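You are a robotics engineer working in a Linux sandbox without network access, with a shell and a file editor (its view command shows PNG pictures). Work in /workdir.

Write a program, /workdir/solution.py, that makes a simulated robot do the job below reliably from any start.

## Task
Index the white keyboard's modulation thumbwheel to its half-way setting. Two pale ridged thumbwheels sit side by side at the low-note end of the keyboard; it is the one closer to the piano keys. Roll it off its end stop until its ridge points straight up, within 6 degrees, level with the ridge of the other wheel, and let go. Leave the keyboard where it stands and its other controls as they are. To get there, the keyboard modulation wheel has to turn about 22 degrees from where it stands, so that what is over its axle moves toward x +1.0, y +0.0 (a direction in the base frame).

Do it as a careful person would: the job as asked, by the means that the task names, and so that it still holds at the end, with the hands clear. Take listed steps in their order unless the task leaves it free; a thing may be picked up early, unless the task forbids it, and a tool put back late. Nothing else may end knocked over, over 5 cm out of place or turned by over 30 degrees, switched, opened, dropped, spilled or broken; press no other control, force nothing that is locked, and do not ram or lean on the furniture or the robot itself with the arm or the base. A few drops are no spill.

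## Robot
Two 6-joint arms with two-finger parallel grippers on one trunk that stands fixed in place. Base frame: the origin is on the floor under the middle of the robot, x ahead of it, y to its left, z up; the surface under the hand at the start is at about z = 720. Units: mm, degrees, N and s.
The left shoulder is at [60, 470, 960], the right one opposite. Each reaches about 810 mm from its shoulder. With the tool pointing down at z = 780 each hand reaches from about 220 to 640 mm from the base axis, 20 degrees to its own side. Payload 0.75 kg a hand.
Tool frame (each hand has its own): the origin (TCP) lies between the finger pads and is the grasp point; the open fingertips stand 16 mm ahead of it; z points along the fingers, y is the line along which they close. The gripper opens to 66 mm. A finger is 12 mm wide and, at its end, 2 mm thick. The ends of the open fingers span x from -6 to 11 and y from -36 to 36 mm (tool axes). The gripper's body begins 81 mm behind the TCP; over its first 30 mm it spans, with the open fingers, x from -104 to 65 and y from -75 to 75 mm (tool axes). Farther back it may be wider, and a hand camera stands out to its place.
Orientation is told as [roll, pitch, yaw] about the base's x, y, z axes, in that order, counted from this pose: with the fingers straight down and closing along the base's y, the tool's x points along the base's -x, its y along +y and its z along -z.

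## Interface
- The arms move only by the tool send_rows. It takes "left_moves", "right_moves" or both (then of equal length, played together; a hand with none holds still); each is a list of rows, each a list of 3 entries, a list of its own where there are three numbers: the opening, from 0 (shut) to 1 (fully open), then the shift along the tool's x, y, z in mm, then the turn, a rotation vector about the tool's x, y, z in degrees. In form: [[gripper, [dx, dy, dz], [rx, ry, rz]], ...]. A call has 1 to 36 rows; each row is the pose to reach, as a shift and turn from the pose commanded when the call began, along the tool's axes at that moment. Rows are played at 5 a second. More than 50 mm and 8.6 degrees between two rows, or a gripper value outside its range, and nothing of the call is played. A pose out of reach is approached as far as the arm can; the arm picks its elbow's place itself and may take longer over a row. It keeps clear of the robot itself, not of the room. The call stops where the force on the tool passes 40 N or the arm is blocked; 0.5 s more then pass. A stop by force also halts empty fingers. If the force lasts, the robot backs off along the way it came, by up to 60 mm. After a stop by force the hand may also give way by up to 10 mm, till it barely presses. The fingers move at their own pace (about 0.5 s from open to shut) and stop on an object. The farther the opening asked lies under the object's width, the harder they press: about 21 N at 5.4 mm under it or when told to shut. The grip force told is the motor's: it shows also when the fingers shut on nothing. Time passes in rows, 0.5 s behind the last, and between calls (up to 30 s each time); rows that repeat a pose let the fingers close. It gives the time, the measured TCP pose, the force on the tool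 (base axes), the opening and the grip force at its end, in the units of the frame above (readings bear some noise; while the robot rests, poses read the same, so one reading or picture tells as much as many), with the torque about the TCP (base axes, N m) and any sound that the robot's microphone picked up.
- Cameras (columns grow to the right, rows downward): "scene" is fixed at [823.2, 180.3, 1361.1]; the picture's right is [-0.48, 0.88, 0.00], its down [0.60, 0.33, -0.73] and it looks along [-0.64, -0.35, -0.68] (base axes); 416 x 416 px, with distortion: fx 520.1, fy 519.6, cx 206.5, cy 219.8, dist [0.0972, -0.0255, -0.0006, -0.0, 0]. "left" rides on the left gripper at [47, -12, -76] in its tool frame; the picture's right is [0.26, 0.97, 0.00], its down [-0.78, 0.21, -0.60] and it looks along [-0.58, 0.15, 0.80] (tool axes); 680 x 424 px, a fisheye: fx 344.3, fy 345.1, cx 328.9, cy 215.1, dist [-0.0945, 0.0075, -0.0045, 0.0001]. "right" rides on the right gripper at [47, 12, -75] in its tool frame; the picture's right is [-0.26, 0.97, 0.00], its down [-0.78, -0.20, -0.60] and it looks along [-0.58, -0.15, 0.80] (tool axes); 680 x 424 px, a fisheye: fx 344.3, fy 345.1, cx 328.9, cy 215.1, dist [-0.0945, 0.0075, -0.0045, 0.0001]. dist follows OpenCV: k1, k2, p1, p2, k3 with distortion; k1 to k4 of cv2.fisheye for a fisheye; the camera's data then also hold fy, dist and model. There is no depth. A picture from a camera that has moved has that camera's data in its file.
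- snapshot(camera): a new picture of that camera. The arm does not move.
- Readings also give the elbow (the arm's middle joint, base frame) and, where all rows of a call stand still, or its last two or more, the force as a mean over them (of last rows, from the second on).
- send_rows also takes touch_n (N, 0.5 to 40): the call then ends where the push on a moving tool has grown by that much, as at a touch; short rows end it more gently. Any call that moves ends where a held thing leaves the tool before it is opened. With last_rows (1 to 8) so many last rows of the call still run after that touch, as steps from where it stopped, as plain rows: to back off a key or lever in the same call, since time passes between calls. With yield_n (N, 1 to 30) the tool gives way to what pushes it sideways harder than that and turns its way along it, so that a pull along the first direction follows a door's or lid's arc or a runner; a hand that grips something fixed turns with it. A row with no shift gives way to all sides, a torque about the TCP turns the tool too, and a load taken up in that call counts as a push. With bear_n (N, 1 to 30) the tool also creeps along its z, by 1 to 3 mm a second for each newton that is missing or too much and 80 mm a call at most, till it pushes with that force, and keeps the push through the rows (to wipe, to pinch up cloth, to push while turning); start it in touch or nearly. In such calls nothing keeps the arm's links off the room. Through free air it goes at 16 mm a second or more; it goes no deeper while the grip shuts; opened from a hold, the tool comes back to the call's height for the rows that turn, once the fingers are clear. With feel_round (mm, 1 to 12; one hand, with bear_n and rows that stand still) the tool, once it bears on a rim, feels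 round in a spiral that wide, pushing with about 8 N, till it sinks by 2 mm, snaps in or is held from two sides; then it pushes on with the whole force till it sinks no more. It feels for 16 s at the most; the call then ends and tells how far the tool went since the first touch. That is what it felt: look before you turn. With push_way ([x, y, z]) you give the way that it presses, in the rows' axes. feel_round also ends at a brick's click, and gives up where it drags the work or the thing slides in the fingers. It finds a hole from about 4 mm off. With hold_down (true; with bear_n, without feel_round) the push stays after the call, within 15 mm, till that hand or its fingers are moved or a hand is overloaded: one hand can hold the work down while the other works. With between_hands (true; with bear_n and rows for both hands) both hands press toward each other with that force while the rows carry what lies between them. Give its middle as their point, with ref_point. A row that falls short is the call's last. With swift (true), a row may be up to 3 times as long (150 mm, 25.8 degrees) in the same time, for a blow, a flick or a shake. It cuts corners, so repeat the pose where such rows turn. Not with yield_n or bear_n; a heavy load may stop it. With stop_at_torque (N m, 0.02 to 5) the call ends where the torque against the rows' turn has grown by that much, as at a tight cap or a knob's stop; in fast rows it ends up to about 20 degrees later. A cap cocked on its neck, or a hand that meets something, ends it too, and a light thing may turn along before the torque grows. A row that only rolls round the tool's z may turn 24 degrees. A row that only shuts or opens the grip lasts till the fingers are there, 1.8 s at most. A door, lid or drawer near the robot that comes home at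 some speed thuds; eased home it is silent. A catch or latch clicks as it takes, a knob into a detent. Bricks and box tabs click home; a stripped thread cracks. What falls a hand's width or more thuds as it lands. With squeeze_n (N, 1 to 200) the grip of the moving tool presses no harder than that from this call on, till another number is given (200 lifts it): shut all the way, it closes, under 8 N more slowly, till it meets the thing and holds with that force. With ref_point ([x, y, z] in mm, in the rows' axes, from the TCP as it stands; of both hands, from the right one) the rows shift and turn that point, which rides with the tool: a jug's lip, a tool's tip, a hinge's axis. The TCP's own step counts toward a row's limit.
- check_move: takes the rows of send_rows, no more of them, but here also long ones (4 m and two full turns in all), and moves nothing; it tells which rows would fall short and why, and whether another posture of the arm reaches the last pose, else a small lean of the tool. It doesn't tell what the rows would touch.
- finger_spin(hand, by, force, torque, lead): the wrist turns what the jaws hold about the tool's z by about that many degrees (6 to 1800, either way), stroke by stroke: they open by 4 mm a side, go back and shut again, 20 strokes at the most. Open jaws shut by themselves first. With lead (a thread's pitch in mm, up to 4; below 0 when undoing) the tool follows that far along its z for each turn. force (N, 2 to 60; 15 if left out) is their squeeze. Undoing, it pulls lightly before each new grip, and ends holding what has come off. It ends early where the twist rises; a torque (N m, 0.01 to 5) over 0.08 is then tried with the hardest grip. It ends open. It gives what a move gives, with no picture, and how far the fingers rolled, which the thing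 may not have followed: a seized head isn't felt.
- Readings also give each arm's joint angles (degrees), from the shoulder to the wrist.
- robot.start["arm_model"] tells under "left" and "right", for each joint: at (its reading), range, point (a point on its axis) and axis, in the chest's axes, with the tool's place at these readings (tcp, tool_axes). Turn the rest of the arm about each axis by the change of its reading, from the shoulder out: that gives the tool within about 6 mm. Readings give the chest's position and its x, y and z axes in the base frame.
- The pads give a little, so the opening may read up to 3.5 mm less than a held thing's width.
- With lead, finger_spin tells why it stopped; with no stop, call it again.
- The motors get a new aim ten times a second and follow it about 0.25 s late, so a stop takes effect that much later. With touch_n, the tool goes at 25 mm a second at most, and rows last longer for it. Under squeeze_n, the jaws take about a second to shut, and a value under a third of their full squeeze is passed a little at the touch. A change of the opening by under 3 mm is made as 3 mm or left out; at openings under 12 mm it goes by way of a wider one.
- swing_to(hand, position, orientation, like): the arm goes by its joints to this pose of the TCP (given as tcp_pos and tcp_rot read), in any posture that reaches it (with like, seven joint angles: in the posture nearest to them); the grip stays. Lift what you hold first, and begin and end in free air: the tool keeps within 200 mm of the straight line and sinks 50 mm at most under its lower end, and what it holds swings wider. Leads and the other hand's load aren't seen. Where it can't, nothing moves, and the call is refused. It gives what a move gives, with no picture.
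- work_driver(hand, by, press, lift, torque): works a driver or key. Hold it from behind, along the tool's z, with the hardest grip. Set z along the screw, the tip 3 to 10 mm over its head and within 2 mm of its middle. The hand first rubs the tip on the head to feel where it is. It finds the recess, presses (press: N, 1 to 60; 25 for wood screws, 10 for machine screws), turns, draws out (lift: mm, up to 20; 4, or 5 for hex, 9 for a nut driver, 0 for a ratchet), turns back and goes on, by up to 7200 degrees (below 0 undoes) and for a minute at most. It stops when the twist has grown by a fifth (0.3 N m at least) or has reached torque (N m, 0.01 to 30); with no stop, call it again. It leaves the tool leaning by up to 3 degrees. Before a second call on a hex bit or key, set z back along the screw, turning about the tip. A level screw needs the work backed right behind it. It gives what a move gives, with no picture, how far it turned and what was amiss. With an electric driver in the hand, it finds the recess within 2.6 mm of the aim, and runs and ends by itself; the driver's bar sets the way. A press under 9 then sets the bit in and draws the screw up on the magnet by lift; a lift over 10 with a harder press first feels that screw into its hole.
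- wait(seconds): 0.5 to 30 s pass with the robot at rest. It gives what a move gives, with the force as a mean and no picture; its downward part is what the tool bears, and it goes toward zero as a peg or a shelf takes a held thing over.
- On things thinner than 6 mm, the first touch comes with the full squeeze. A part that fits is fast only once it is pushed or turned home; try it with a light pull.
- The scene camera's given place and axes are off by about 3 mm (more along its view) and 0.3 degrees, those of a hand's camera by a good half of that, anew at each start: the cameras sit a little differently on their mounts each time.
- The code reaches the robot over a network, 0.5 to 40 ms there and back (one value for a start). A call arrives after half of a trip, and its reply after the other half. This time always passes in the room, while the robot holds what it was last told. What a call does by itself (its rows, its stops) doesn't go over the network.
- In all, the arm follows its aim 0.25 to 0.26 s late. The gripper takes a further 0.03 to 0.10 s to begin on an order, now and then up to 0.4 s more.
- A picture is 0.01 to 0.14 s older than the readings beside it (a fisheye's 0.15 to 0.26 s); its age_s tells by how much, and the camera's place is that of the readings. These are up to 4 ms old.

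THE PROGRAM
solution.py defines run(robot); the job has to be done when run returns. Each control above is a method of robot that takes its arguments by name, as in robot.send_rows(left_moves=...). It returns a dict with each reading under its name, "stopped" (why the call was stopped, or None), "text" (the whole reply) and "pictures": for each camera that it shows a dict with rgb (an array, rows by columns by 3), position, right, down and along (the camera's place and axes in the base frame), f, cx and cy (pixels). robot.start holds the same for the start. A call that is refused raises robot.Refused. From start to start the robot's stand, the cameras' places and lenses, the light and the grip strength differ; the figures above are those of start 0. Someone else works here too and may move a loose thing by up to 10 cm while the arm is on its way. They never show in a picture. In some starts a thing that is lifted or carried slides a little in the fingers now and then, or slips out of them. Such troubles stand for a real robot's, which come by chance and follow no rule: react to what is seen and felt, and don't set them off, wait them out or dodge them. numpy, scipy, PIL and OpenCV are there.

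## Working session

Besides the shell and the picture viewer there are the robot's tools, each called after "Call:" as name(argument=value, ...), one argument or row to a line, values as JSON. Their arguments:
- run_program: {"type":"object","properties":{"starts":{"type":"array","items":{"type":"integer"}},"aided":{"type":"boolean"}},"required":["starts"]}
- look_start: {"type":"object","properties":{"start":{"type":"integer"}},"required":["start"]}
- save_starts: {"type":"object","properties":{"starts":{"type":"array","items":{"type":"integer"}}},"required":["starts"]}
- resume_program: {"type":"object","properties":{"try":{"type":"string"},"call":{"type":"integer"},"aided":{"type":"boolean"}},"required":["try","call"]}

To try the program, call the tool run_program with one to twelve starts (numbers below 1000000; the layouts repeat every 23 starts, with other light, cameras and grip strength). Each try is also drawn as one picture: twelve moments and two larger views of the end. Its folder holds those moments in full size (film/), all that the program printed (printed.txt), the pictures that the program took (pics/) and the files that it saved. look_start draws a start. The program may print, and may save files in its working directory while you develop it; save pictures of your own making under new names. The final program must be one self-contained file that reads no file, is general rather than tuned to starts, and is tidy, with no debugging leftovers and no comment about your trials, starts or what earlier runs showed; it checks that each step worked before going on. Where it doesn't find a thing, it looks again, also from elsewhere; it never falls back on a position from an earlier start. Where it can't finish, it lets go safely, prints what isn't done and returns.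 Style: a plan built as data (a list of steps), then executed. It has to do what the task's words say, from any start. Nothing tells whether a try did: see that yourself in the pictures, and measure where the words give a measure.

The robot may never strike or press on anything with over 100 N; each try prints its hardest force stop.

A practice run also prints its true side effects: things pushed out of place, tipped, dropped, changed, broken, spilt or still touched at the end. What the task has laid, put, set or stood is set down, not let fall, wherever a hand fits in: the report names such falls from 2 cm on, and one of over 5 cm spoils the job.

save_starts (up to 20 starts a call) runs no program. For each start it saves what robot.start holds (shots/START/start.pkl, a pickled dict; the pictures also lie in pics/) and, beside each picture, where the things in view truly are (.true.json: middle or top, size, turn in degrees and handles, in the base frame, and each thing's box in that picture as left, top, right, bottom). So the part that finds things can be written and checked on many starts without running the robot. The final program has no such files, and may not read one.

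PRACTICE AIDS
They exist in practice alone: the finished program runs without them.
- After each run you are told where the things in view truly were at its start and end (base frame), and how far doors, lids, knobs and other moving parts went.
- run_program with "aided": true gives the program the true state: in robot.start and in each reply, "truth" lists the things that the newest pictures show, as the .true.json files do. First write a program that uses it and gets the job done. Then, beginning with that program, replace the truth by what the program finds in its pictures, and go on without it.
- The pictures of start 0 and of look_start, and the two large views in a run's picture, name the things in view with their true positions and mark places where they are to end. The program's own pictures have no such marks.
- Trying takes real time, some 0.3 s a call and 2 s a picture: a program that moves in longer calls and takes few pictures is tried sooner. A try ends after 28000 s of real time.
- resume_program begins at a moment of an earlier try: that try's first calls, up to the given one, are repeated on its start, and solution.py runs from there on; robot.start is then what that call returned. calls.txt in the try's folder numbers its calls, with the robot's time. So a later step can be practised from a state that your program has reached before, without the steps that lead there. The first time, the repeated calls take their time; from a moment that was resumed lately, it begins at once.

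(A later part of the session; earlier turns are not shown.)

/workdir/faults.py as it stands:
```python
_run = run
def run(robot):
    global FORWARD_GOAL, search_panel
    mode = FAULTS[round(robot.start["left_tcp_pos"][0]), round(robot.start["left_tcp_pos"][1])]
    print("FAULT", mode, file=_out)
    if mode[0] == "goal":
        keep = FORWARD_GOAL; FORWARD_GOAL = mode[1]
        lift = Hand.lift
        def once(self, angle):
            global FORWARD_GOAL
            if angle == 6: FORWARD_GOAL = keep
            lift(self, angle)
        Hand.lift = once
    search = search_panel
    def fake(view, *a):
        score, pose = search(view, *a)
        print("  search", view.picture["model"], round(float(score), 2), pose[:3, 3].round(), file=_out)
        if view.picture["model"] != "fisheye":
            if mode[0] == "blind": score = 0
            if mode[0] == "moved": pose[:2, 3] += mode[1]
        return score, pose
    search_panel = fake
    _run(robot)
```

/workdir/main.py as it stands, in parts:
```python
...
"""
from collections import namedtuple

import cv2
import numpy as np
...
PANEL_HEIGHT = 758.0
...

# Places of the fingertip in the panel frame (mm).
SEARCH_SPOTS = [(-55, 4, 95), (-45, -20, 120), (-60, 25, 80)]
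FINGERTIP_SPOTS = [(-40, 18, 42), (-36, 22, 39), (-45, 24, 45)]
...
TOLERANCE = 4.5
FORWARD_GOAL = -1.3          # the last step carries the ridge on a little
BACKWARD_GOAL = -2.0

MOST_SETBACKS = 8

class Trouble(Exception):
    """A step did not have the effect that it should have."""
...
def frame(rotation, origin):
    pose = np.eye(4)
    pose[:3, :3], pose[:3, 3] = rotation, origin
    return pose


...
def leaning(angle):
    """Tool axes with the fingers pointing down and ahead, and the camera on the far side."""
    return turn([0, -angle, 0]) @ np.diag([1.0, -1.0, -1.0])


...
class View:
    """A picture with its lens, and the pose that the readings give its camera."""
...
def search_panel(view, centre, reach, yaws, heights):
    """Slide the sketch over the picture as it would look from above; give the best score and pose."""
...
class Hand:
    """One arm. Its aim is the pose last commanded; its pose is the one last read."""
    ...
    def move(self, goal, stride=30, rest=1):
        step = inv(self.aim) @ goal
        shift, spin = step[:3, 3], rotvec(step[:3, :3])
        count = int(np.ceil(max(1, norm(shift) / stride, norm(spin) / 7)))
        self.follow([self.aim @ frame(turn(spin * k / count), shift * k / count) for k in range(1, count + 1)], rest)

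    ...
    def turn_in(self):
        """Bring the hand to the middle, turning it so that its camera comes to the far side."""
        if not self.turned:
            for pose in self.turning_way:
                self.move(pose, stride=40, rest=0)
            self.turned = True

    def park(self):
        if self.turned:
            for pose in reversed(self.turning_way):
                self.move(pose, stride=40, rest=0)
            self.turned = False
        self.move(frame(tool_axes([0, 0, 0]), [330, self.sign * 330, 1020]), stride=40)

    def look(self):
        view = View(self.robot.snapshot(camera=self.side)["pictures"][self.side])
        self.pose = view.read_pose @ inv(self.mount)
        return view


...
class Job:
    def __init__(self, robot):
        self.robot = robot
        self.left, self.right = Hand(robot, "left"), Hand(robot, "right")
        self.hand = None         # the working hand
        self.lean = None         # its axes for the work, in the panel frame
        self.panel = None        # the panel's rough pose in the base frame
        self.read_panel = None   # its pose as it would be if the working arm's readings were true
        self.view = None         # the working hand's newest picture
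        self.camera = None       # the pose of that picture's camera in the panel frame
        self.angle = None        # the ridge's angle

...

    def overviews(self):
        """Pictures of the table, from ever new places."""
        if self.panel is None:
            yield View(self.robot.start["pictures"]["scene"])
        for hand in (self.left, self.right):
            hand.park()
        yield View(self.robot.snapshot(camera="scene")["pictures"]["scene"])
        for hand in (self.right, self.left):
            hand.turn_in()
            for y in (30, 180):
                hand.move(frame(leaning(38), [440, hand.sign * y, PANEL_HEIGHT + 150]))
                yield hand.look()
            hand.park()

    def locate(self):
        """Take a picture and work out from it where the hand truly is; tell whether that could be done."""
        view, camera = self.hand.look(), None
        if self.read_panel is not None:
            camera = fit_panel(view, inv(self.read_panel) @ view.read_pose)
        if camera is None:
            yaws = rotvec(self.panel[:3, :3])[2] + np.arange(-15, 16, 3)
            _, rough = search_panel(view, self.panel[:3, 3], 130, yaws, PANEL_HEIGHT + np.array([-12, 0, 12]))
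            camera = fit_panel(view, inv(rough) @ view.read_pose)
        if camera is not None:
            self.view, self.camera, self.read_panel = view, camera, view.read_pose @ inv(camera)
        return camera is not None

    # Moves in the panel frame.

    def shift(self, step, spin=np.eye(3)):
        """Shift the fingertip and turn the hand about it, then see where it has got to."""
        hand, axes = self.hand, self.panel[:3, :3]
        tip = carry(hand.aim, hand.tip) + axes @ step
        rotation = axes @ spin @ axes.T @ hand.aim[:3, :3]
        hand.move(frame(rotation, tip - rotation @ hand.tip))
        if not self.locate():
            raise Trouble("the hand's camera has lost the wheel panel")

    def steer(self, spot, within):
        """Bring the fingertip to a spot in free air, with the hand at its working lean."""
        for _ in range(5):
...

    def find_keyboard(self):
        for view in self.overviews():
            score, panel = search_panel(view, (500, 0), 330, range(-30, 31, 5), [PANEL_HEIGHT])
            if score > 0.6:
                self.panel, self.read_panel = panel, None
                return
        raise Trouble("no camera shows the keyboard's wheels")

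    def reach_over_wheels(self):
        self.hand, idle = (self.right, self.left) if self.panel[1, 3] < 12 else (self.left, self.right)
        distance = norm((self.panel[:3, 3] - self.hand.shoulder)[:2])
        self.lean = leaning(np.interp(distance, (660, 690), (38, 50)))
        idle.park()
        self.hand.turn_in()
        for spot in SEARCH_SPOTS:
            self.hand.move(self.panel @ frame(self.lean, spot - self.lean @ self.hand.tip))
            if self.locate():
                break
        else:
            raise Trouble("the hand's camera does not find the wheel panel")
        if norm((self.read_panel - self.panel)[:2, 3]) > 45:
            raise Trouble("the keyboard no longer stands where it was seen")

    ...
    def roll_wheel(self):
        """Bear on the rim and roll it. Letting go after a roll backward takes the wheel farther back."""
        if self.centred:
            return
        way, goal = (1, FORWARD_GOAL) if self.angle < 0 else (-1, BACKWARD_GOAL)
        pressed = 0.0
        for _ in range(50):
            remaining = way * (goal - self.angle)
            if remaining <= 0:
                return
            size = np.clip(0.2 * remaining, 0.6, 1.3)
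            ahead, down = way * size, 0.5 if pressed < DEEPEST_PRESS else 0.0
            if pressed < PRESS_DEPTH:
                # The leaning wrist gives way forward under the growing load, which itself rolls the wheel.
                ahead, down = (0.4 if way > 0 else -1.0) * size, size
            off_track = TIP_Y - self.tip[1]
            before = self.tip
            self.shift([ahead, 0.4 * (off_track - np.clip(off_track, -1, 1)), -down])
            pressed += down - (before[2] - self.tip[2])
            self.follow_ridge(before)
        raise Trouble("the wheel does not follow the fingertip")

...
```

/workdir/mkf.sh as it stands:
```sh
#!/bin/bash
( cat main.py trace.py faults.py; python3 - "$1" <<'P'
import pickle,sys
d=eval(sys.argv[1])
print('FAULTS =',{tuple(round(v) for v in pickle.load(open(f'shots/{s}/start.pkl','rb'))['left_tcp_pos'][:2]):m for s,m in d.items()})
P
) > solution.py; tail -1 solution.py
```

```bash
cd /workdir && python3 - <<'P'
s=open('main.py').read()
def rep(a,b):
    global s
    assert s.count(a)==1,a
    s=s.replace(a,b)
rep("from collections import namedtuple\n","from collections import namedtuple\nfrom itertools import chain, cycle\n")
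rep('''# Places of the fingertip in the panel frame (mm).
''','''# Cameras to seek the keyboard with, and the y (base frame, mm) from which a hand's camera looks.
OUTLOOKS = [("scene", None), ("right", -30), ("right", -180), ("left", 30), ("left", 180)]

# Places of the fingertip in the panel frame (mm).
''')
rep('''FORWARD_GOAL = -1.3          # the last step carries the ridge on a little
BACKWARD_GOAL = -2.0

MOST_SETBACKS = 8''','''FORWARD_GOAL = -1.3          # the last step and the letting go carry the ridge on a little
BACKWARD_GOAL = 2.5

MOST_SETBACKS = 12''')
rep('''        self.left, self.right = Hand(robot, "left"), Hand(robot, "right")
''','''        self.hands = {side: Hand(robot, side) for side in ("left", "right")}
        self.outlooks = chain([("start", None)], cycle(OUTLOOKS))
''')
a=s.index("    def overviews(self):"); b=s.index("    def locate(self):")
s=s[:a]+'''    def overview(self):
        """A picture of the table, each time from another place."""
        camera, y = next(self.outlooks)
        if camera == "start":
            return View(self.robot.start["pictures"]["scene"])
        self.make_room_for(camera)
        if camera == "scene":
            return View(self.robot.snapshot(camera="scene")["pictures"]["scene"])
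        hand = self.hands[camera]
        hand.turn_in()
        hand.move(frame(leaning(38), [440, y, PANEL_HEIGHT + 150]))
        return hand.look()

'''+s[b:]
rep('''    # Moves in the panel frame.

''','''    # Moves.

    def make_room_for(self, side):
        for hand in self.hands.values():
            if hand.side != side:
                hand.park()

''')
rep('''        """Shift the fingertip and turn the hand about it, then see where it has got to."""
        hand, axes = self.hand, self.panel[:3, :3]
''','''        """Shift the fingertip and turn the hand about it (panel axes), then see where it has got to."""
        hand, axes, expected = self.hand, self.panel[:3, :3], self.read_panel
''')
rep('''            raise Trouble("the hand's camera has lost the wheel panel")
''','''            raise Trouble("the hand's camera has lost the wheel panel")
        if norm((self.read_panel - expected)[:2, 3]) > 20:
            raise Trouble("the keyboard has shifted under the hand")
''')
a=s.index("    def find_keyboard(self):"); b=s.index("        distance = norm((self.panel")
s=s[:a]+'''    def find_keyboard(self):
        self.read_panel = None
        score, self.panel = search_panel(self.overview(), (500, 0), 330, range(-30, 31, 5), [PANEL_HEIGHT])
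        if score < 0.6:
            raise Trouble("the picture does not show the keyboard's wheels")

    def reach_over_wheels(self):
        self.hand = self.hands["right" if self.panel[1, 3] < 12 else "left"]
'''+s[b:]
rep("        idle.park()\n","        self.make_room_for(self.hand.side)\n")
rep('''"""Bear on the rim and roll it. Letting go after a roll backward takes the wheel farther back."""''','''"""Bear on the rim and roll it, bearing a little harder with each step so that the finger grips."""''')
open('main.py','w').write(s)
P
sed -n '/^class Job/,$p' main.py; awk 'length>120' main.py; ./mkf.sh "{4:('moved',(-60,-80)),5:('blind',),12:('goal',7)}"
```

```text
class Job:
    def __init__(self, robot):
        self.robot = robot
        self.hands = {side: Hand(robot, side) for side in ("left", "right")}
        self.outlooks = chain([("start", None)], cycle(OUTLOOKS))
        self.hand = None         # the working hand
        self.lean = None         # its axes for the work, in the panel frame
        self.panel = None        # the panel's rough pose in the base frame
        self.read_panel = None   # its pose as it would be if the working arm's readings were true
        self.view = None         # the working hand's newest picture
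        self.camera = None       # the pose of that picture's camera in the panel frame
        self.angle = None        # the ridge's angle

    # What is known.

    @property
    def tool(self):
        return inv(self.read_panel) @ self.hand.pose

    @property
    def tip(self):
        return carry(self.tool, self.hand.tip)

    @property
    def centred(self):
        return abs(self.angle) <= TOLERANCE

    def overview(self):
        """A picture of the table, each time from another place."""
        camera, y = next(self.outlooks)
        if camera == "start":
            return View(self.robot.start["pictures"]["scene"])
        self.make_room_for(camera)
        if camera == "scene":
            return View(self.robot.snapshot(camera="scene")["pictures"]["scene"])
        hand = self.hands[camera]
        hand.turn_in()
        hand.move(frame(leaning(38), [440, y, PANEL_HEIGHT + 150]))
        return hand.look()

    def locate(self):
        """Take a picture and work out from it where the hand truly is; tell whether that could be done."""
        view, camera = self.hand.look(), None
        if self.read_panel is not None:
            camera = fit_panel(view, inv(self.read_panel) @ view.read_pose)
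        if camera is None:
            yaws = rotvec(self.panel[:3, :3])[2] + np.arange(-15, 16, 3)
            _, rough = search_panel(view, self.panel[:3, 3], 130, yaws, PANEL_HEIGHT + np.array([-12, 0, 12]))
            camera = fit_panel(view, inv(rough) @ view.read_pose)
        if camera is not None:
            self.view, self.camera, self.read_panel = view, camera, view.read_pose @ inv(camera)
        return camera is not None

    # Moves.

    def make_room_for(self, side):
        for hand in self.hands.values():
            if hand.side != side:
                hand.park()

    def shift(self, step, spin=np.eye(3)):
        """Shift the fingertip and turn the hand about it (panel axes), then see where it has got to."""
        hand, axes, expected = self.hand, self.panel[:3, :3], self.read_panel
        tip = carry(hand.aim, hand.tip) + axes @ step
        rotation = axes @ spin @ axes.T @ hand.aim[:3, :3]
        hand.move(frame(rotation, tip - rotation @ hand.tip))
        if not self.locate():
            raise Trouble("the hand's camera has lost the wheel panel")
        if norm((self.read_panel - expected)[:2, 3]) > 20:
            raise Trouble("the keyboard has shifted under the hand")

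    def steer(self, spot, within):
        """Bring the fingertip to a spot in free air, with the hand at its working lean."""
        for _ in range(5):
            self.shift(spot - self.tip, self.lean @ self.tool[:3, :3].T)
            if norm(spot - self.tip) < within:
                return
        raise Trouble("the hand does not settle where it is sent")

    # The steps.

    def find_keyboard(self):
        self.read_panel = None
        score, self.panel = search_panel(self.overview(), (500, 0), 330, range(-30, 31, 5), [PANEL_HEIGHT])
        if score < 0.6:
            raise Trouble("the picture does not show the keyboard's wheels")

    def reach_over_wheels(self):
        self.hand = self.hands["right" if self.panel[1, 3] < 12 else "left"]
        distance = norm((self.panel[:3, 3] - self.hand.shoulder)[:2])
        self.lean = leaning(np.interp(distance, (660, 690), (38, 50)))
        self.make_room_for(self.hand.side)
        self.hand.turn_in()
        for spot in SEARCH_SPOTS:
            self.hand.move(self.panel @ frame(self.lean, spot - self.lean @ self.hand.tip))
            if self.locate():
                break
        else:
            raise Trouble("the hand's camera does not find the wheel panel")
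        if norm((self.read_panel - self.panel)[:2, 3]) > 45:
            raise Trouble("the keyboard no longer stands where it was seen")

    def find_fingertips(self):
        """See where the fingertips lie before the camera, against the white of the keyboard."""
        hand = self.hand
        hand.open_to(LOOK_OPENING)
        for spot in FINGERTIP_SPOTS:
            self.steer(spot, within=4)
            mount, agreeing = fit_camera(self.view, hand.mount, finger_marks(hand.width),
                                         (12, 8, 5, 3, 2, 2), (0.3, 3.0))
            if min((agreeing[:, 2] > 0).sum(), (agreeing[:, 2] < 0).sum()) >= 16:
                hand.tip = carry(hand.mount @ inv(mount), TIP)
                hand.lift(5)
                return
        raise Trouble("the fingertips cannot be made out")

    def read_wheels(self):
        """Measure the ridge against that of the bend wheel, with the fingers clear of both."""
        self.hand.open_to(LOOK_OPENING)
        for spot in READ_SPOTS:
            self.steer(spot, within=8)
            own, other = (read_ridge(self.view, self.camera, y - WHEEL_STRIP, y + WHEEL_STRIP)
                          for y in (WHEEL_Y, WHEEL_Y + WHEEL_PITCH))
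            if own is not None and other is not None and abs(other) < 2.5:
                self.angle = own - other
                return
        raise Trouble("the two ridges cannot be made out")

    def hover_over_rim(self):
        """Glide to just over the rim beside the ridge, only ever ahead and down, so no joint reverses."""
        if self.centred:
            return
        self.hand.open_to(WORK_OPENING)
        landing = on_rim(self.angle + (9 if self.angle < 0 else -14), TIP_Y)
        for offset in GLIDE_PATH:
            for _ in range(4):
                ahead, aside, up = landing + offset - self.tip
                self.shift([max(ahead, 0), aside, min(up, 0)])
                ahead, aside, up = landing + offset - self.tip
                if max(ahead, abs(aside), -up) < 2:
                    break
        if norm(landing + GLIDE_PATH[-1] - self.tip) > 4:
            raise Trouble("the fingertip has not come over the rim")

    def roll_wheel(self):
        """Bear on the rim and roll it, bearing a little harder with each step so that the finger grips."""
        if self.centred:
            return
        way, goal = (1, FORWARD_GOAL) if self.angle < 0 else (-1, BACKWARD_GOAL)
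        pressed = 0.0
        for _ in range(50):
            remaining = way * (goal - self.angle)
            if remaining <= 0:
                return
            size = np.clip(0.2 * remaining, 0.6, 1.3)
            ahead, down = way * size, 0.5 if pressed < DEEPEST_PRESS else 0.0
            if pressed < PRESS_DEPTH:
                # The leaning wrist gives way forward under the growing load, which itself rolls the wheel.
                ahead, down = (0.4 if way > 0 else -1.0) * size, size
            off_track = TIP_Y - self.tip[1]
            before = self.tip
            self.shift([ahead, 0.4 * (off_track - np.clip(off_track, -1, 1)), -down])
            pressed += down - (before[2] - self.tip[2])
            self.follow_ridge(before)
        raise Trouble("the wheel does not follow the fingertip")

    def follow_ridge(self, tip_before):
        """Read the ridge beside the finger; where it doesn't show, reckon it from the fingertip's way."""
        radius, bearing = about_axle(self.tip)
        if radius < RIM_RADIUS - 4 or abs(bearing) > 32 or abs(self.tip[1] - TIP_Y) > 5.5:
            raise Trouble("the fingertip has slid off the rim")
        if radius < RIM_RADIUS + 1.5:
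            self.angle += bearing - about_axle(tip_before)[1]
        rim_side = WHEEL_Y - WHEEL_STRIP
        seen = read_ridge(self.view, self.camera, rim_side, max(self.tip[1] - 2.5, rim_side + 0.8), self.angle, 9)
        if seen is not None:
            self.angle = seen

    def let_go(self):
        self.hand.lift(6)
        if self.tip[2] < 25:
            raise Trouble("the fingertip has not left the wheel")

    def check_ridge(self):
        self.read_wheels()
        if not self.centred:
            raise Trouble(f"the ridge stands at {self.angle:+.1f} degrees")

    def withdraw(self):
        self.hand.move(frame(np.eye(3), self.panel[:3, :3] @ (CLEAR_SPOT - self.tip)) @ self.hand.aim)

    def get_clear(self):
        """Take the finger off the keyboard after a setback."""
        if self.read_panel is not None and self.tip[2] < 50:
            try:
                self.hand.lift(6)
            except (Trouble, self.robot.Refused) as trouble:
                print(f"Could not lift the hand: {trouble}")


Step = namedtuple("Step", "name action fall_back_to")

PLAN = [
    Step("find the keyboard", Job.find_keyboard, "find the keyboard"),
    Step("reach over the wheels", Job.reach_over_wheels, "find the keyboard"),
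    Step("find the fingertips", Job.find_fingertips, "reach over the wheels"),
    Step("read the wheels", Job.read_wheels, "find the keyboard"),
    Step("hover over the rim", Job.hover_over_rim, "read the wheels"),
    Step("roll the wheel", Job.roll_wheel, "read the wheels"),
    Step("let go", Job.let_go, "read the wheels"),
    Step("check the ridge", Job.check_ridge, "read the wheels"),
    Step("withdraw", Job.withdraw, "read the wheels"),
]


def run(robot):
    job = Job(robot)
    names = [step.name for step in PLAN]
    index = setbacks = 0
    while index < len(PLAN):
        step = PLAN[index]
        try:
            step.action(job)
            index += 1
        except (Trouble, robot.Refused) as trouble:
            print(f"Setback in '{step.name}': {trouble}")
            job.get_clear()
            setbacks += 1
            if setbacks > MOST_SETBACKS:
                print("The modulation wheel is not known to be half-way. Not done: " + ", ".join(names[index:]))
                return
            index = names.index(step.fall_back_to)
    print(f"Done: the ridge stands {job.angle:+.1f} degrees from that of the other wheel.")
FAULTS = {(328, 134): ('moved', (-60, -80)), (320, 153): ('blind',), (398, 128): ('goal', 7)}
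```

Call:
run_program(
  starts=[4,5,12],
  aided=true,
)

```text
start 4: the program ran to its end; ended at 83 s after 75 calls; force stops 0; side effects: none; picture: runs/012_start4/film.png
truly, at the start (base frame, mm): keyboard modulation wheel middle [499.0, 40.0, 759.0], turned to -22.0 degrees (shut -22.0, open 22.0); middle d key middle [497.0, -185.0, 750.0], turned to -0.0 degrees (shut 0.0, open 4.0); middle c key middle [498.0, -163.0, 750.0], turned to -0.0 degrees (shut 0.0, open 4.0); low b key middle [497.0, -146.0, 750.0], turned to -0.0 degrees (shut 0.0, open 4.0); middle e key middle [498.0, -207.0, 750.0], turned to -0.0 degrees (shut 0.0, open 4.0); low a key middle [496.0, -124.0, 750.0], turned to -0.0 degrees (shut 0.0, open 4.0); middle f key middle [497.0, -224.0, 750.0], turned to -0.0 degrees (shut 0.0, open 4.0); middle c sharp key middle [521.0, -174.0, 755.0], turned to -0.0 degrees (shut 0.0, open 4.0); low g key middle [496.0, -103.0, 750.0], turned to -0.0 degrees (shut 0.0, open 4.0); middle d sharp key middle [521.0, -196.0, 755.0], turned to -0.0 degrees (shut 0.0, open 4.0); low a sharp key middle [521.0, -136.0, 755.0], turned to -0.0 degrees (shut 0.0, open 4.0); middle g key middle [496.0, -246.0, 750.0], turned to -0.0 degrees (shut 0.0, open 4.0); low g sharp key middle [521.0, -114.0, 755.0], turned to -0.0 degrees (shut 0.0, open 4.0); middle f sharp key middle [521.0, -234.0, 755.0], turned to -0.0 degrees (shut 0.0, open 4.0); low f key middle [497.0, -81.0, 750.0], turned to -0.0 degrees (shut 0.0, open 4.0); middle a key middle [496.0, -267.0, 750.0], turned to -0.0 degrees (shut 0.0, open 4.0)
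truly, at the end (base frame, mm): keyboard modulation wheel middle [507.0, 40.0, 760.0], turned to -1.8 degrees (shut -22.0, open 22.0); keyboard scale button middle [488.0, 8.0, 760.0], slid to -0.0 (shut 0.0, open 2.0); keyboard chord button middle [508.0, 8.0, 760.0], slid to -0.0 (shut 0.0, open 2.0); keyboard bend wheel middle [508.0, 68.0, 760.0], turned to 0.0 degrees (shut -22.0, open 22.0); keyboard arpeggio button middle [528.0, 8.0, 760.0], slid to -0.0 (shut 0.0, open 2.0); low c key middle [498.0, -20.0, 750.0], turned to -0.0 degrees (shut 0.0, open 4.0); low d key middle [497.0, -42.0, 750.0], turned to -0.0 degrees (shut 0.0, open 4.0); low c sharp key middle [521.0, -31.0, 755.0], turned to -0.0 degrees (shut 0.0, open 4.0); low e key middle [498.0, -64.0, 750.0], turned to -0.0 degrees (shut 0.0, open 4.0); low d sharp key middle [521.0, -54.0, 755.0], turned to -0.0 degrees (shut 0.0, open 4.0); low f key middle [497.0, -81.0, 750.0], turned to -0.0 degrees (shut 0.0, open 4.0); keyboard octave up button middle [572.0, 48.0, 760.0], slid to -0.0 (shut 0.0, open 2.0); keyboard octave down button middle [572.0, 74.0, 760.0], slid to -0.0 (shut 0.0, open 2.0); low f sharp key middle [521.0, -91.0, 755.0], turned to -0.0 degrees (shut 0.0, open 4.0); keyboard gate knob middle [588.0, -15.0, 766.0], turned to 170.0 degrees (shut 0.0, open 280.0); low g key middle [496.0, -103.0, 750.0], turned to -0.0 degrees (shut 0.0, open 4.0)
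truly, parts that move: keyboard modulation wheel turns from -22 (shut) to 22 (open) degrees: -22 at the start, -22 to -0.7 on the way, -1.8 at the end; middle d key turns from 0 (shut) to 4 (open) degrees: -0 at the start, -0 to -0 on the way, -0 at the end; middle c key turns from 0 (shut) to 4 (open) degrees: -0 at the start, -0 to -0 on the way, -0 at the end; low b key turns from 0 (shut) to 4 (open) degrees: -0 at the start, -0 to -0 on the way, -0 at the end; middle e key turns from 0 (shut) to 4 (open) degrees: -0 at the start, -0 to -0 on the way, -0 at the end; low a key turns from 0 (shut) to 4 (open) degrees: -0 at the start, -0 to -0 on the way, -0 at the end; middle f key turns from 0 (shut) to 4 (open) degrees: -0 at the start, -0 to -0 on the way, -0 at the end; middle c sharp key turns from 0 (shut) to 4 (open) degrees: -0 at the start, -0 to -0 on the way, -0 at the end
Setback in 'reach over the wheels': the keyboard no longer stands where it was seen
Setback in 'reach over the wheels': the keyboard no longer stands where it was seen
Done: the ridge stands -1.7 degrees from that of the other wheel.

start 5: the program ran to its end; ended at 57 s after 77 calls; force stops 0; side effects: none; picture: runs/012_start5/film.png
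truly, at the start (base frame, mm): keyboard modulation wheel middle [499.0, -10.0, 759.0], turned to -22.0 degrees (shut -22.0, open 22.0); low g key middle [496.0, -153.0, 750.0], turned to -0.0 degrees (shut 0.0, open 4.0); low f key middle [497.0, -131.0, 750.0], turned to -0.0 degrees (shut 0.0, open 4.0); low a key middle [496.0, -174.0, 750.0], turned to -0.0 degrees (shut 0.0, open 4.0); low e key middle [498.0, -114.0, 750.0], turned to -0.0 degrees (shut 0.0, open 4.0); low b key middle [497.0, -196.0, 750.0], turned to -0.0 degrees (shut 0.0, open 4.0); keyboard scale button middle [488.0, -42.0, 760.0], slid to -0.0 (shut 0.0, open 2.0); low d key middle [497.0, -92.0, 750.0], turned to -0.0 degrees (shut 0.0, open 4.0); middle c key middle [498.0, -213.0, 750.0], turned to -0.0 degrees (shut 0.0, open 4.0); low f sharp key middle [521.0, -141.0, 755.0], turned to -0.0 degrees (shut 0.0, open 4.0); low g sharp key middle [521.0, -163.0, 755.0], turned to -0.0 degrees (shut 0.0, open 4.0); low c key middle [498.0, -70.0, 750.0], turned to -0.0 degrees (shut 0.0, open 4.0); middle d key middle [497.0, -235.0, 750.0], turned to -0.0 degrees (shut 0.0, open 4.0); low a sharp key middle [521.0, -186.0, 755.0], turned to -0.0 degrees (shut 0.0, open 4.0); low d sharp key middle [521.0, -103.0, 755.0], turned to -0.0 degrees (shut 0.0, open 4.0); mono synth tune knob middle [524.0, 152.0, 772.0], turned to 60.0 degrees (shut 0.0, open 280.0)
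truly, at the end (base frame, mm): keyboard modulation wheel middle [508.0, -10.0, 760.0], turned to 1.0 degrees (shut -22.0, open 22.0); keyboard scale button middle [488.0, -42.0, 760.0], slid to -0.0 (shut 0.0, open 2.0); keyboard chord button middle [508.0, -42.0, 760.0], slid to -0.0 (shut 0.0, open 2.0); keyboard bend wheel middle [508.0, 18.0, 760.0], turned to 0.0 degrees (shut -22.0, open 22.0); low c key middle [498.0, -70.0, 750.0], turned to -0.0 degrees (shut 0.0, open 4.0); keyboard arpeggio button middle [528.0, -42.0, 760.0], slid to -0.0 (shut 0.0, open 2.0); low d key middle [497.0, -92.0, 750.0], turned to -0.0 degrees (shut 0.0, open 4.0); low c sharp key middle [521.0, -81.0, 755.0], turned to -0.0 degrees (shut 0.0, open 4.0); low e key middle [498.0, -114.0, 750.0], turned to -0.0 degrees (shut 0.0, open 4.0); low d sharp key middle [521.0, -103.0, 755.0], turned to -0.0 degrees (shut 0.0, open 4.0); low f key middle [497.0, -131.0, 750.0], turned to -0.0 degrees (shut 0.0, open 4.0); keyboard octave up button middle [572.0, -2.0, 760.0], slid to -0.0 (shut 0.0, open 2.0); keyboard octave down button middle [572.0, 24.0, 760.0], slid to -0.0 (shut 0.0, open 2.0); low f sharp key middle [521.0, -141.0, 755.0], turned to -0.0 degrees (shut 0.0, open 4.0); low g key middle [496.0, -153.0, 750.0], turned to -0.0 degrees (shut 0.0, open 4.0); keyboard gate knob middle [588.0, -65.0, 766.0], turned to 170.0 degrees (shut 0.0, open 280.0)
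truly, parts that move: keyboard modulation wheel turns from -22 (shut) to 22 (open) degrees: -22 at the start, -22 to 1 on the way, 1 at the end; low g key turns from 0 (shut) to 4 (open) degrees: -0 at the start, -0 to -0 on the way, -0 at the end; low f key turns from 0 (shut) to 4 (open) degrees: -0 at the start, -0 to -0 on the way, -0 at the end; low a key turns from 0 (shut) to 4 (open) degrees: -0 at the start, -0 to -0 on the way, -0 at the end; low e key turns from 0 (shut) to 4 (open) degrees: -0 at the start, -0 to -0 on the way, -0 at the end; low b key turns from 0 (shut) to 4 (open) degrees: -0 at the start, -0 to -0 on the way, -0 at the end; keyboard scale button slides from 0 (shut) to 2 (open) mm: -0 at the start, -0 to -0 on the way, -0 at the end; low d key turns from 0 (shut) to 4 (open) degrees: -0 at the start, -0 to -0 on the way, -0 at the end
Setback in 'find the keyboard': the picture does not show the keyboard's wheels
Setback in 'find the keyboard': the picture does not show the keyboard's wheels
Done: the ridge stands +0.8 degrees from that of the other wheel.

start 12: the program ran to its end; ended at 80 s after 114 calls; force stops 0; side effects: none; picture: runs/012_start12/film.png
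truly, at the start (base frame, mm): keyboard modulation wheel middle [499.0, -10.0, 759.0], turned to -22.0 degrees (shut -22.0, open 22.0); mono synth tune knob middle [524.0, 151.0, 772.0], turned to 60.0 degrees (shut 0.0, open 280.0); low g key middle [496.0, -153.0, 750.0], turned to -0.0 degrees (shut 0.0, open 4.0); low a key middle [496.0, -174.0, 750.0], turned to -0.0 degrees (shut 0.0, open 4.0); low f key middle [497.0, -131.0, 750.0], turned to -0.0 degrees (shut 0.0, open 4.0); low b key middle [497.0, -196.0, 750.0], turned to -0.0 degrees (shut 0.0, open 4.0); low e key middle [498.0, -114.0, 750.0], turned to -0.0 degrees (shut 0.0, open 4.0); mono synth noise knob middle [554.0, 122.0, 780.0], turned to 30.0 degrees (shut 0.0, open 280.0); mono synth detune knob middle [553.0, 152.0, 780.0], turned to 150.0 degrees (shut 0.0, open 280.0); middle c key middle [498.0, -213.0, 750.0], turned to -0.0 degrees (shut 0.0, open 4.0); low g sharp key middle [521.0, -164.0, 755.0], turned to -0.0 degrees (shut 0.0, open 4.0); mono synth tone button middle [526.0, 196.0, 766.0], slid to -0.0 (shut 0.0, open 2.0); low f sharp key middle [521.0, -141.0, 755.0], turned to -0.0 degrees (shut 0.0, open 4.0); low d key middle [497.0, -92.0, 750.0], turned to -0.0 degrees (shut 0.0, open 4.0); mono synth sub wave knob middle [553.0, 182.0, 780.0], turned to 140.0 degrees (shut 0.0, open 280.0); low a sharp key middle [521.0, -186.0, 755.0], turned to -0.0 degrees (shut 0.0, open 4.0)
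truly, at the end (base frame, mm): keyboard modulation wheel middle [507.0, -10.0, 760.0], turned to -2.0 degrees (shut -22.0, open 22.0); keyboard scale button middle [488.0, -42.0, 760.0], slid to -0.0 (shut 0.0, open 2.0); keyboard chord button middle [508.0, -42.0, 760.0], slid to -0.0 (shut 0.0, open 2.0); keyboard bend wheel middle [508.0, 18.0, 760.0], turned to 0.0 degrees (shut -22.0, open 22.0); low c key middle [498.0, -70.0, 750.0], turned to -0.0 degrees (shut 0.0, open 4.0); keyboard arpeggio button middle [528.0, -42.0, 760.0], slid to -0.0 (shut 0.0, open 2.0); low d key middle [497.0, -92.0, 750.0], turned to -0.0 degrees (shut 0.0, open 4.0); low c sharp key middle [521.0, -81.0, 755.0], turned to -0.0 degrees (shut 0.0, open 4.0); low e key middle [498.0, -114.0, 750.0], turned to -0.0 degrees (shut 0.0, open 4.0); low d sharp key middle [521.0, -104.0, 755.0], turned to -0.0 degrees (shut 0.0, open 4.0); low f key middle [497.0, -131.0, 750.0], turned to -0.0 degrees (shut 0.0, open 4.0); keyboard octave up button middle [572.0, -2.0, 760.0], slid to -0.0 (shut 0.0, open 2.0); keyboard octave down button middle [572.0, 24.0, 760.0], slid to -0.0 (shut 0.0, open 2.0); low f sharp key middle [521.0, -141.0, 755.0], turned to -0.0 degrees (shut 0.0, open 4.0); low g key middle [496.0, -153.0, 750.0], turned to -0.0 degrees (shut 0.0, open 4.0); keyboard gate knob middle [588.0, -65.0, 766.0], turned to 170.0 degrees (shut 0.0, open 280.0)
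truly, parts that move: keyboard modulation wheel turns from -22 (shut) to 22 (open) degrees: -22 at the start, -22 to 8.7 on the way, -2 at the end; mono synth tune knob turns from 0 (shut) to 280 (open) degrees: 60 at the start, 60 to 60 on the way, 60 at the end; low g key turns from 0 (shut) to 4 (open) degrees: -0 at the start, -0 to -0 on the way, -0 at the end; low a key turns from 0 (shut) to 4 (open) degrees: -0 at the start, -0 to -0 on the way, -0 at the end; low f key turns from 0 (shut) to 4 (open) degrees: -0 at the start, -0 to -0 on the way, -0 at the end; low b key turns from 0 (shut) to 4 (open) degrees: -0 at the start, -0 to -0 on the way, -0 at the end; low e key turns from 0 (shut) to 4 (open) degrees: -0 at the start, -0 to -0 on the way, -0 at the end; mono synth noise knob turns from 0 (shut) to 280 (open) degrees: 30 at the start, 30 to 30 on the way, 30 at the end
Setback in 'check the ridge': the ridge stands at +8.0 degrees
Done: the ridge stands -1.9 degrees from that of the other wheel.
```

```bash
cd /workdir && cp main.py solution.py && python3 -m pyflakes solution.py 2>&1 | head; python3 -c "import solution; print('ok')"; grep -nE "open\(|truth|pickle|TODO" solution.py
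```

```text
python3.13: No module named pyflakes
ok
```

Call:
run_program(
  starts=[101,102,103,104,105,106,107,108,109,110],
)

```text
start 101: the program ran to its end; ended at 47 s after 57 calls; force stops 0; side effects: none; picture: runs/013_start101/film.png
truly, at the start (base frame, mm): keyboard modulation wheel middle [499.0, -60.0, 759.0], turned to -22.0 degrees (shut -22.0, open 22.0); middle c key middle [498.0, -263.0, 750.0], turned to -0.0 degrees (shut 0.0, open 4.0); low b key middle [497.0, -246.0, 750.0], turned to -0.0 degrees (shut 0.0, open 4.0); middle d key middle [497.0, -285.0, 750.0], turned to -0.0 degrees (shut 0.0, open 4.0); low a key middle [496.0, -224.0, 750.0], turned to -0.0 degrees (shut 0.0, open 4.0); middle e key middle [498.0, -307.0, 750.0], turned to -0.0 degrees (shut 0.0, open 4.0); low g key middle [496.0, -203.0, 750.0], turned to -0.0 degrees (shut 0.0, open 4.0); middle f key middle [497.0, -324.0, 750.0], turned to -0.0 degrees (shut 0.0, open 4.0); middle c sharp key middle [521.0, -274.0, 755.0], turned to -0.0 degrees (shut 0.0, open 4.0); low a sharp key middle [521.0, -236.0, 755.0], turned to -0.0 degrees (shut 0.0, open 4.0); middle d sharp key middle [521.0, -296.0, 755.0], turned to -0.0 degrees (shut 0.0, open 4.0); low f key middle [497.0, -181.0, 750.0], turned to -0.0 degrees (shut 0.0, open 4.0); low g sharp key middle [521.0, -214.0, 755.0], turned to -0.0 degrees (shut 0.0, open 4.0); middle g key middle [496.0, -346.0, 750.0], turned to -0.0 degrees (shut 0.0, open 4.0); low f sharp key middle [521.0, -191.0, 755.0], turned to -0.0 degrees (shut 0.0, open 4.0); middle f sharp key middle [521.0, -334.0, 755.0], turned to -0.0 degrees (shut 0.0, open 4.0)
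truly, at the end (base frame, mm): keyboard modulation wheel middle [508.0, -60.0, 760.0], turned to -0.2 degrees (shut -22.0, open 22.0); keyboard scale button middle [488.0, -92.0, 760.0], slid to -0.0 (shut 0.0, open 2.0); keyboard chord button middle [508.0, -92.0, 760.0], slid to -0.0 (shut 0.0, open 2.0); keyboard bend wheel middle [508.0, -32.0, 760.0], turned to 0.0 degrees (shut -22.0, open 22.0); keyboard arpeggio button middle [528.0, -92.0, 760.0], slid to -0.0 (shut 0.0, open 2.0); low c key middle [498.0, -120.0, 750.0], turned to -0.0 degrees (shut 0.0, open 4.0); low d key middle [497.0, -142.0, 750.0], turned to -0.0 degrees (shut 0.0, open 4.0); low c sharp key middle [521.0, -131.0, 755.0], turned to -0.0 degrees (shut 0.0, open 4.0); low e key middle [498.0, -164.0, 750.0], turned to -0.0 degrees (shut 0.0, open 4.0); low d sharp key middle [521.0, -154.0, 755.0], turned to -0.0 degrees (shut 0.0, open 4.0); low f key middle [497.0, -181.0, 750.0], turned to -0.0 degrees (shut 0.0, open 4.0); keyboard octave up button middle [572.0, -52.0, 760.0], slid to -0.0 (shut 0.0, open 2.0); keyboard octave down button middle [572.0, -26.0, 760.0], slid to -0.0 (shut 0.0, open 2.0); low f sharp key middle [521.0, -191.0, 755.0], turned to -0.0 degrees (shut 0.0, open 4.0); keyboard gate knob middle [588.0, -115.0, 766.0], turned to 170.0 degrees (shut 0.0, open 280.0); low g key middle [496.0, -203.0, 750.0], turned to -0.0 degrees (shut 0.0, open 4.0)
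truly, parts that move: keyboard modulation wheel turns from -22 (shut) to 22 (open) degrees: -22 at the start, -22 to -0.2 on the way, -0.2 at the end; middle c key turns from 0 (shut) to 4 (open) degrees: -0 at the start, -0 to -0 on the way, -0 at the end; low b key turns from 0 (shut) to 4 (open) degrees: -0 at the start, -0 to -0 on the way, -0 at the end; middle d key turns from 0 (shut) to 4 (open) degrees: -0 at the start, -0 to -0 on the way, -0 at the end; low a key turns from 0 (shut) to 4 (open) degrees: -0 at the start, -0 to -0 on the way, -0 at the end; middle e key turns from 0 (shut) to 4 (open) degrees: -0 at the start, -0 to -0 on the way, -0 at the end; low g key turns from 0 (shut) to 4 (open) degrees: -0 at the start, -0 to -0 on the way, -0 at the end; middle f key turns from 0 (shut) to 4 (open) degrees: -0 at the start, -0 to -0 on the way, -0 at the end
Done: the ridge stands -0.3 degrees from that of the other wheel.

start 102: the program ran to its end; ended at 51 s after 67 calls; force stops 0; side effects: none; picture: runs/013_start102/film.png
truly, at the start (base frame, mm): keyboard modulation wheel middle [499.0, 40.0, 759.0], turned to -22.0 degrees (shut -22.0, open 22.0); low a key middle [496.0, -124.0, 750.0], turned to -0.0 degrees (shut 0.0, open 4.0); keyboard bend wheel middle [508.0, 68.0, 760.0], turned to 0.0 degrees (shut -22.0, open 22.0); low b key middle [497.0, -146.0, 750.0], turned to -0.0 degrees (shut 0.0, open 4.0); low g key middle [496.0, -103.0, 750.0], turned to -0.0 degrees (shut 0.0, open 4.0); mono synth tune knob middle [524.0, 201.0, 772.0], turned to 60.0 degrees (shut 0.0, open 280.0); middle c key middle [498.0, -163.0, 750.0], turned to -0.0 degrees (shut 0.0, open 4.0); middle d key middle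 [497.0, -185.0, 750.0], turned to -0.0 degrees (shut 0.0, open 4.0); low f key middle [497.0, -81.0, 750.0], turned to -0.0 degrees (shut 0.0, open 4.0); keyboard scale button middle [488.0, 8.0, 760.0], slid to -0.0 (shut 0.0, open 2.0); low e key middle [498.0, -64.0, 750.0], turned to -0.0 degrees (shut 0.0, open 4.0); middle e key middle [498.0, -207.0, 750.0], turned to -0.0 degrees (shut 0.0, open 4.0); mono synth noise knob middle [554.0, 172.0, 780.0], turned to 30.0 degrees (shut 0.0, open 280.0); low a sharp key middle [521.0, -136.0, 755.0], turned to -0.0 degrees (shut 0.0, open 4.0); low g sharp key middle [521.0, -114.0, 755.0], turned to -0.0 degrees (shut 0.0, open 4.0); middle c sharp key middle [521.0, -174.0, 755.0], turned to -0.0 degrees (shut 0.0, open 4.0)
truly, at the end (base frame, mm): keyboard modulation wheel middle [509.0, 40.0, 760.0], turned to 2.1 degrees (shut -22.0, open 22.0); keyboard scale button middle [488.0, 8.0, 760.0], slid to -0.0 (shut 0.0, open 2.0); keyboard chord button middle [508.0, 8.0, 760.0], slid to -0.0 (shut 0.0, open 2.0); keyboard bend wheel middle [508.0, 68.0, 760.0], turned to 0.0 degrees (shut -22.0, open 22.0); keyboard arpeggio button middle [528.0, 8.0, 760.0], slid to -0.0 (shut 0.0, open 2.0); low c key middle [498.0, -20.0, 750.0], turned to -0.0 degrees (shut 0.0, open 4.0); low d key middle [497.0, -42.0, 750.0], turned to -0.0 degrees (shut 0.0, open 4.0); low c sharp key middle [521.0, -31.0, 755.0], turned to -0.0 degrees (shut 0.0, open 4.0); low e key middle [498.0, -64.0, 750.0], turned to -0.0 degrees (shut 0.0, open 4.0); low d sharp key middle [521.0, -54.0, 755.0], turned to -0.0 degrees (shut 0.0, open 4.0); low f key middle [497.0, -81.0, 750.0], turned to -0.0 degrees (shut 0.0, open 4.0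); keyboard octave up button middle [572.0, 48.0, 760.0], slid to -0.0 (shut 0.0, open 2.0); keyboard octave down button middle [572.0, 74.0, 760.0], slid to -0.0 (shut 0.0, open 2.0); low f sharp key middle [521.0, -91.0, 755.0], turned to -0.0 degrees (shut 0.0, open 4.0); keyboard gate knob middle [588.0, -15.0, 766.0], turned to 170.0 degrees (shut 0.0, open 280.0); low g key middle [496.0, -103.0, 750.0], turned to -0.0 degrees (shut 0.0, open 4.0)
truly, parts that move: keyboard modulation wheel turns from -22 (shut) to 22 (open) degrees: -22 at the start, -22 to 2.1 on the way, 2.1 at the end; low a key turns from 0 (shut) to 4 (open) degrees: -0 at the start, -0 to -0 on the way, -0 at the end; keyboard bend wheel turns from -22 (shut) to 22 (open) degrees: 0 at the start, 0 to 0 on the way, 0 at the end; low b key turns from 0 (shut) to 4 (open) degrees: -0 at the start, -0 to -0 on the way, -0 at the end; low g key turns from 0 (shut) to 4 (open) degrees: -0 at the start, -0 to -0 on the way, -0 at the end; mono synth tune knob turns from 0 (shut) to 280 (open) degrees: 60 at the start, 60 to 60 on the way, 60 at the end; middle c key turns from 0 (shut) to 4 (open) degrees: -0 at the start, -0 to -0 on the way, -0 at the end; middle d key turns from 0 (shut) to 4 (open) degrees: -0 at the start, -0 to -0 on the way, -0 at the end
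Done: the ridge stands +2.0 degrees from that of the other wheel.

start 103: the program ran to its end; ended at 46 s after 59 calls; force stops 0; side effects: none; picture: runs/013_start103/film.png
truly, at the start (base frame, mm): keyboard modulation wheel middle [499.0, -10.0, 759.0], turned to -22.0 degrees (shut -22.0, open 22.0); mono synth tune knob middle [524.0, 151.0, 772.0], turned to 60.0 degrees (shut 0.0, open 280.0); mono synth tone button middle [526.0, 196.0, 766.0], slid to -0.0 (shut 0.0, open 2.0); mono synth detune knob middle [553.0, 152.0, 780.0], turned to 150.0 degrees (shut 0.0, open 280.0); mono synth noise knob middle [554.0, 122.0, 780.0], turned to 30.0 degrees (shut 0.0, open 280.0); mono synth sub wave knob middle [553.0, 182.0, 780.0], turned to 140.0 degrees (shut 0.0, open 280.0); mono synth sub octave knob middle [552.0, 212.0, 780.0], turned to 70.0 degrees (shut 0.0, open 280.0); mono synth width knob middle [583.0, 152.0, 790.0], turned to 140.0 degrees (shut 0.0, open 280.0); mono synth slope switch middle [521.0, 267.0, 773.0], turned to -0.0 degrees (shut 0.0, open 44.0); mono synth level knob middle [583.0, 122.0, 790.0], turned to 200.0 degrees (shut 0.0, open 280.0); mono synth wave knob middle [582.0, 182.0, 790.0], turned to 70.0 degrees (shut 0.0, open 280.0); mono synth drive knob middle [549.0, 248.0, 780.0], turned to 60.0 degrees (shut 0.0, open 280.0); mono synth range knob middle [582.0, 212.0, 790.0], turned to 140.0 degrees (shut 0.0, open 280.0); keyboard bend wheel middle [508.0, 18.0, 760.0], turned to 0.0 degrees (shut -22.0, open 22.0); mono synth resonance knob middle [548.0, 280.0, 780.0], turned to 80.0 degrees (shut 0.0, open 280.0); mono synth cutoff knob middle [579.0, 264.0, 789.0], turned to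 120.0 degrees (shut 0.0, open 280.0)
truly, at the end (base frame, mm): keyboard modulation wheel middle [508.0, -10.0, 760.0], turned to 0.4 degrees (shut -22.0, open 22.0); keyboard scale button middle [488.0, -42.0, 760.0], slid to -0.0 (shut 0.0, open 2.0); keyboard chord button middle [508.0, -42.0, 760.0], slid to -0.0 (shut 0.0, open 2.0); keyboard bend wheel middle [508.0, 18.0, 760.0], turned to 0.0 degrees (shut -22.0, open 22.0); keyboard arpeggio button middle [528.0, -42.0, 760.0], slid to -0.0 (shut 0.0, open 2.0); low c key middle [498.0, -70.0, 750.0], turned to -0.0 degrees (shut 0.0, open 4.0); low d key middle [497.0, -92.0, 750.0], turned to -0.0 degrees (shut 0.0, open 4.0); low c sharp key middle [521.0, -81.0, 755.0], turned to -0.0 degrees (shut 0.0, open 4.0); low e key middle [498.0, -114.0, 750.0], turned to -0.0 degrees (shut 0.0, open 4.0); low d sharp key middle [521.0, -104.0, 755.0], turned to -0.0 degrees (shut 0.0, open 4.0); low f key middle [497.0, -131.0, 750.0], turned to -0.0 degrees (shut 0.0, open 4.0); keyboard octave up button middle [572.0, -2.0, 760.0], slid to -0.0 (shut 0.0, open 2.0); keyboard octave down button middle [572.0, 24.0, 760.0], slid to -0.0 (shut 0.0, open 2.0); low f sharp key middle [521.0, -141.0, 755.0], turned to -0.0 degrees (shut 0.0, open 4.0); keyboard gate knob middle [588.0, -65.0, 766.0], turned to 170.0 degrees (shut 0.0, open 280.0); low g key middle [496.0, -153.0, 750.0], turned to -0.0 degrees (shut 0.0, open 4.0)
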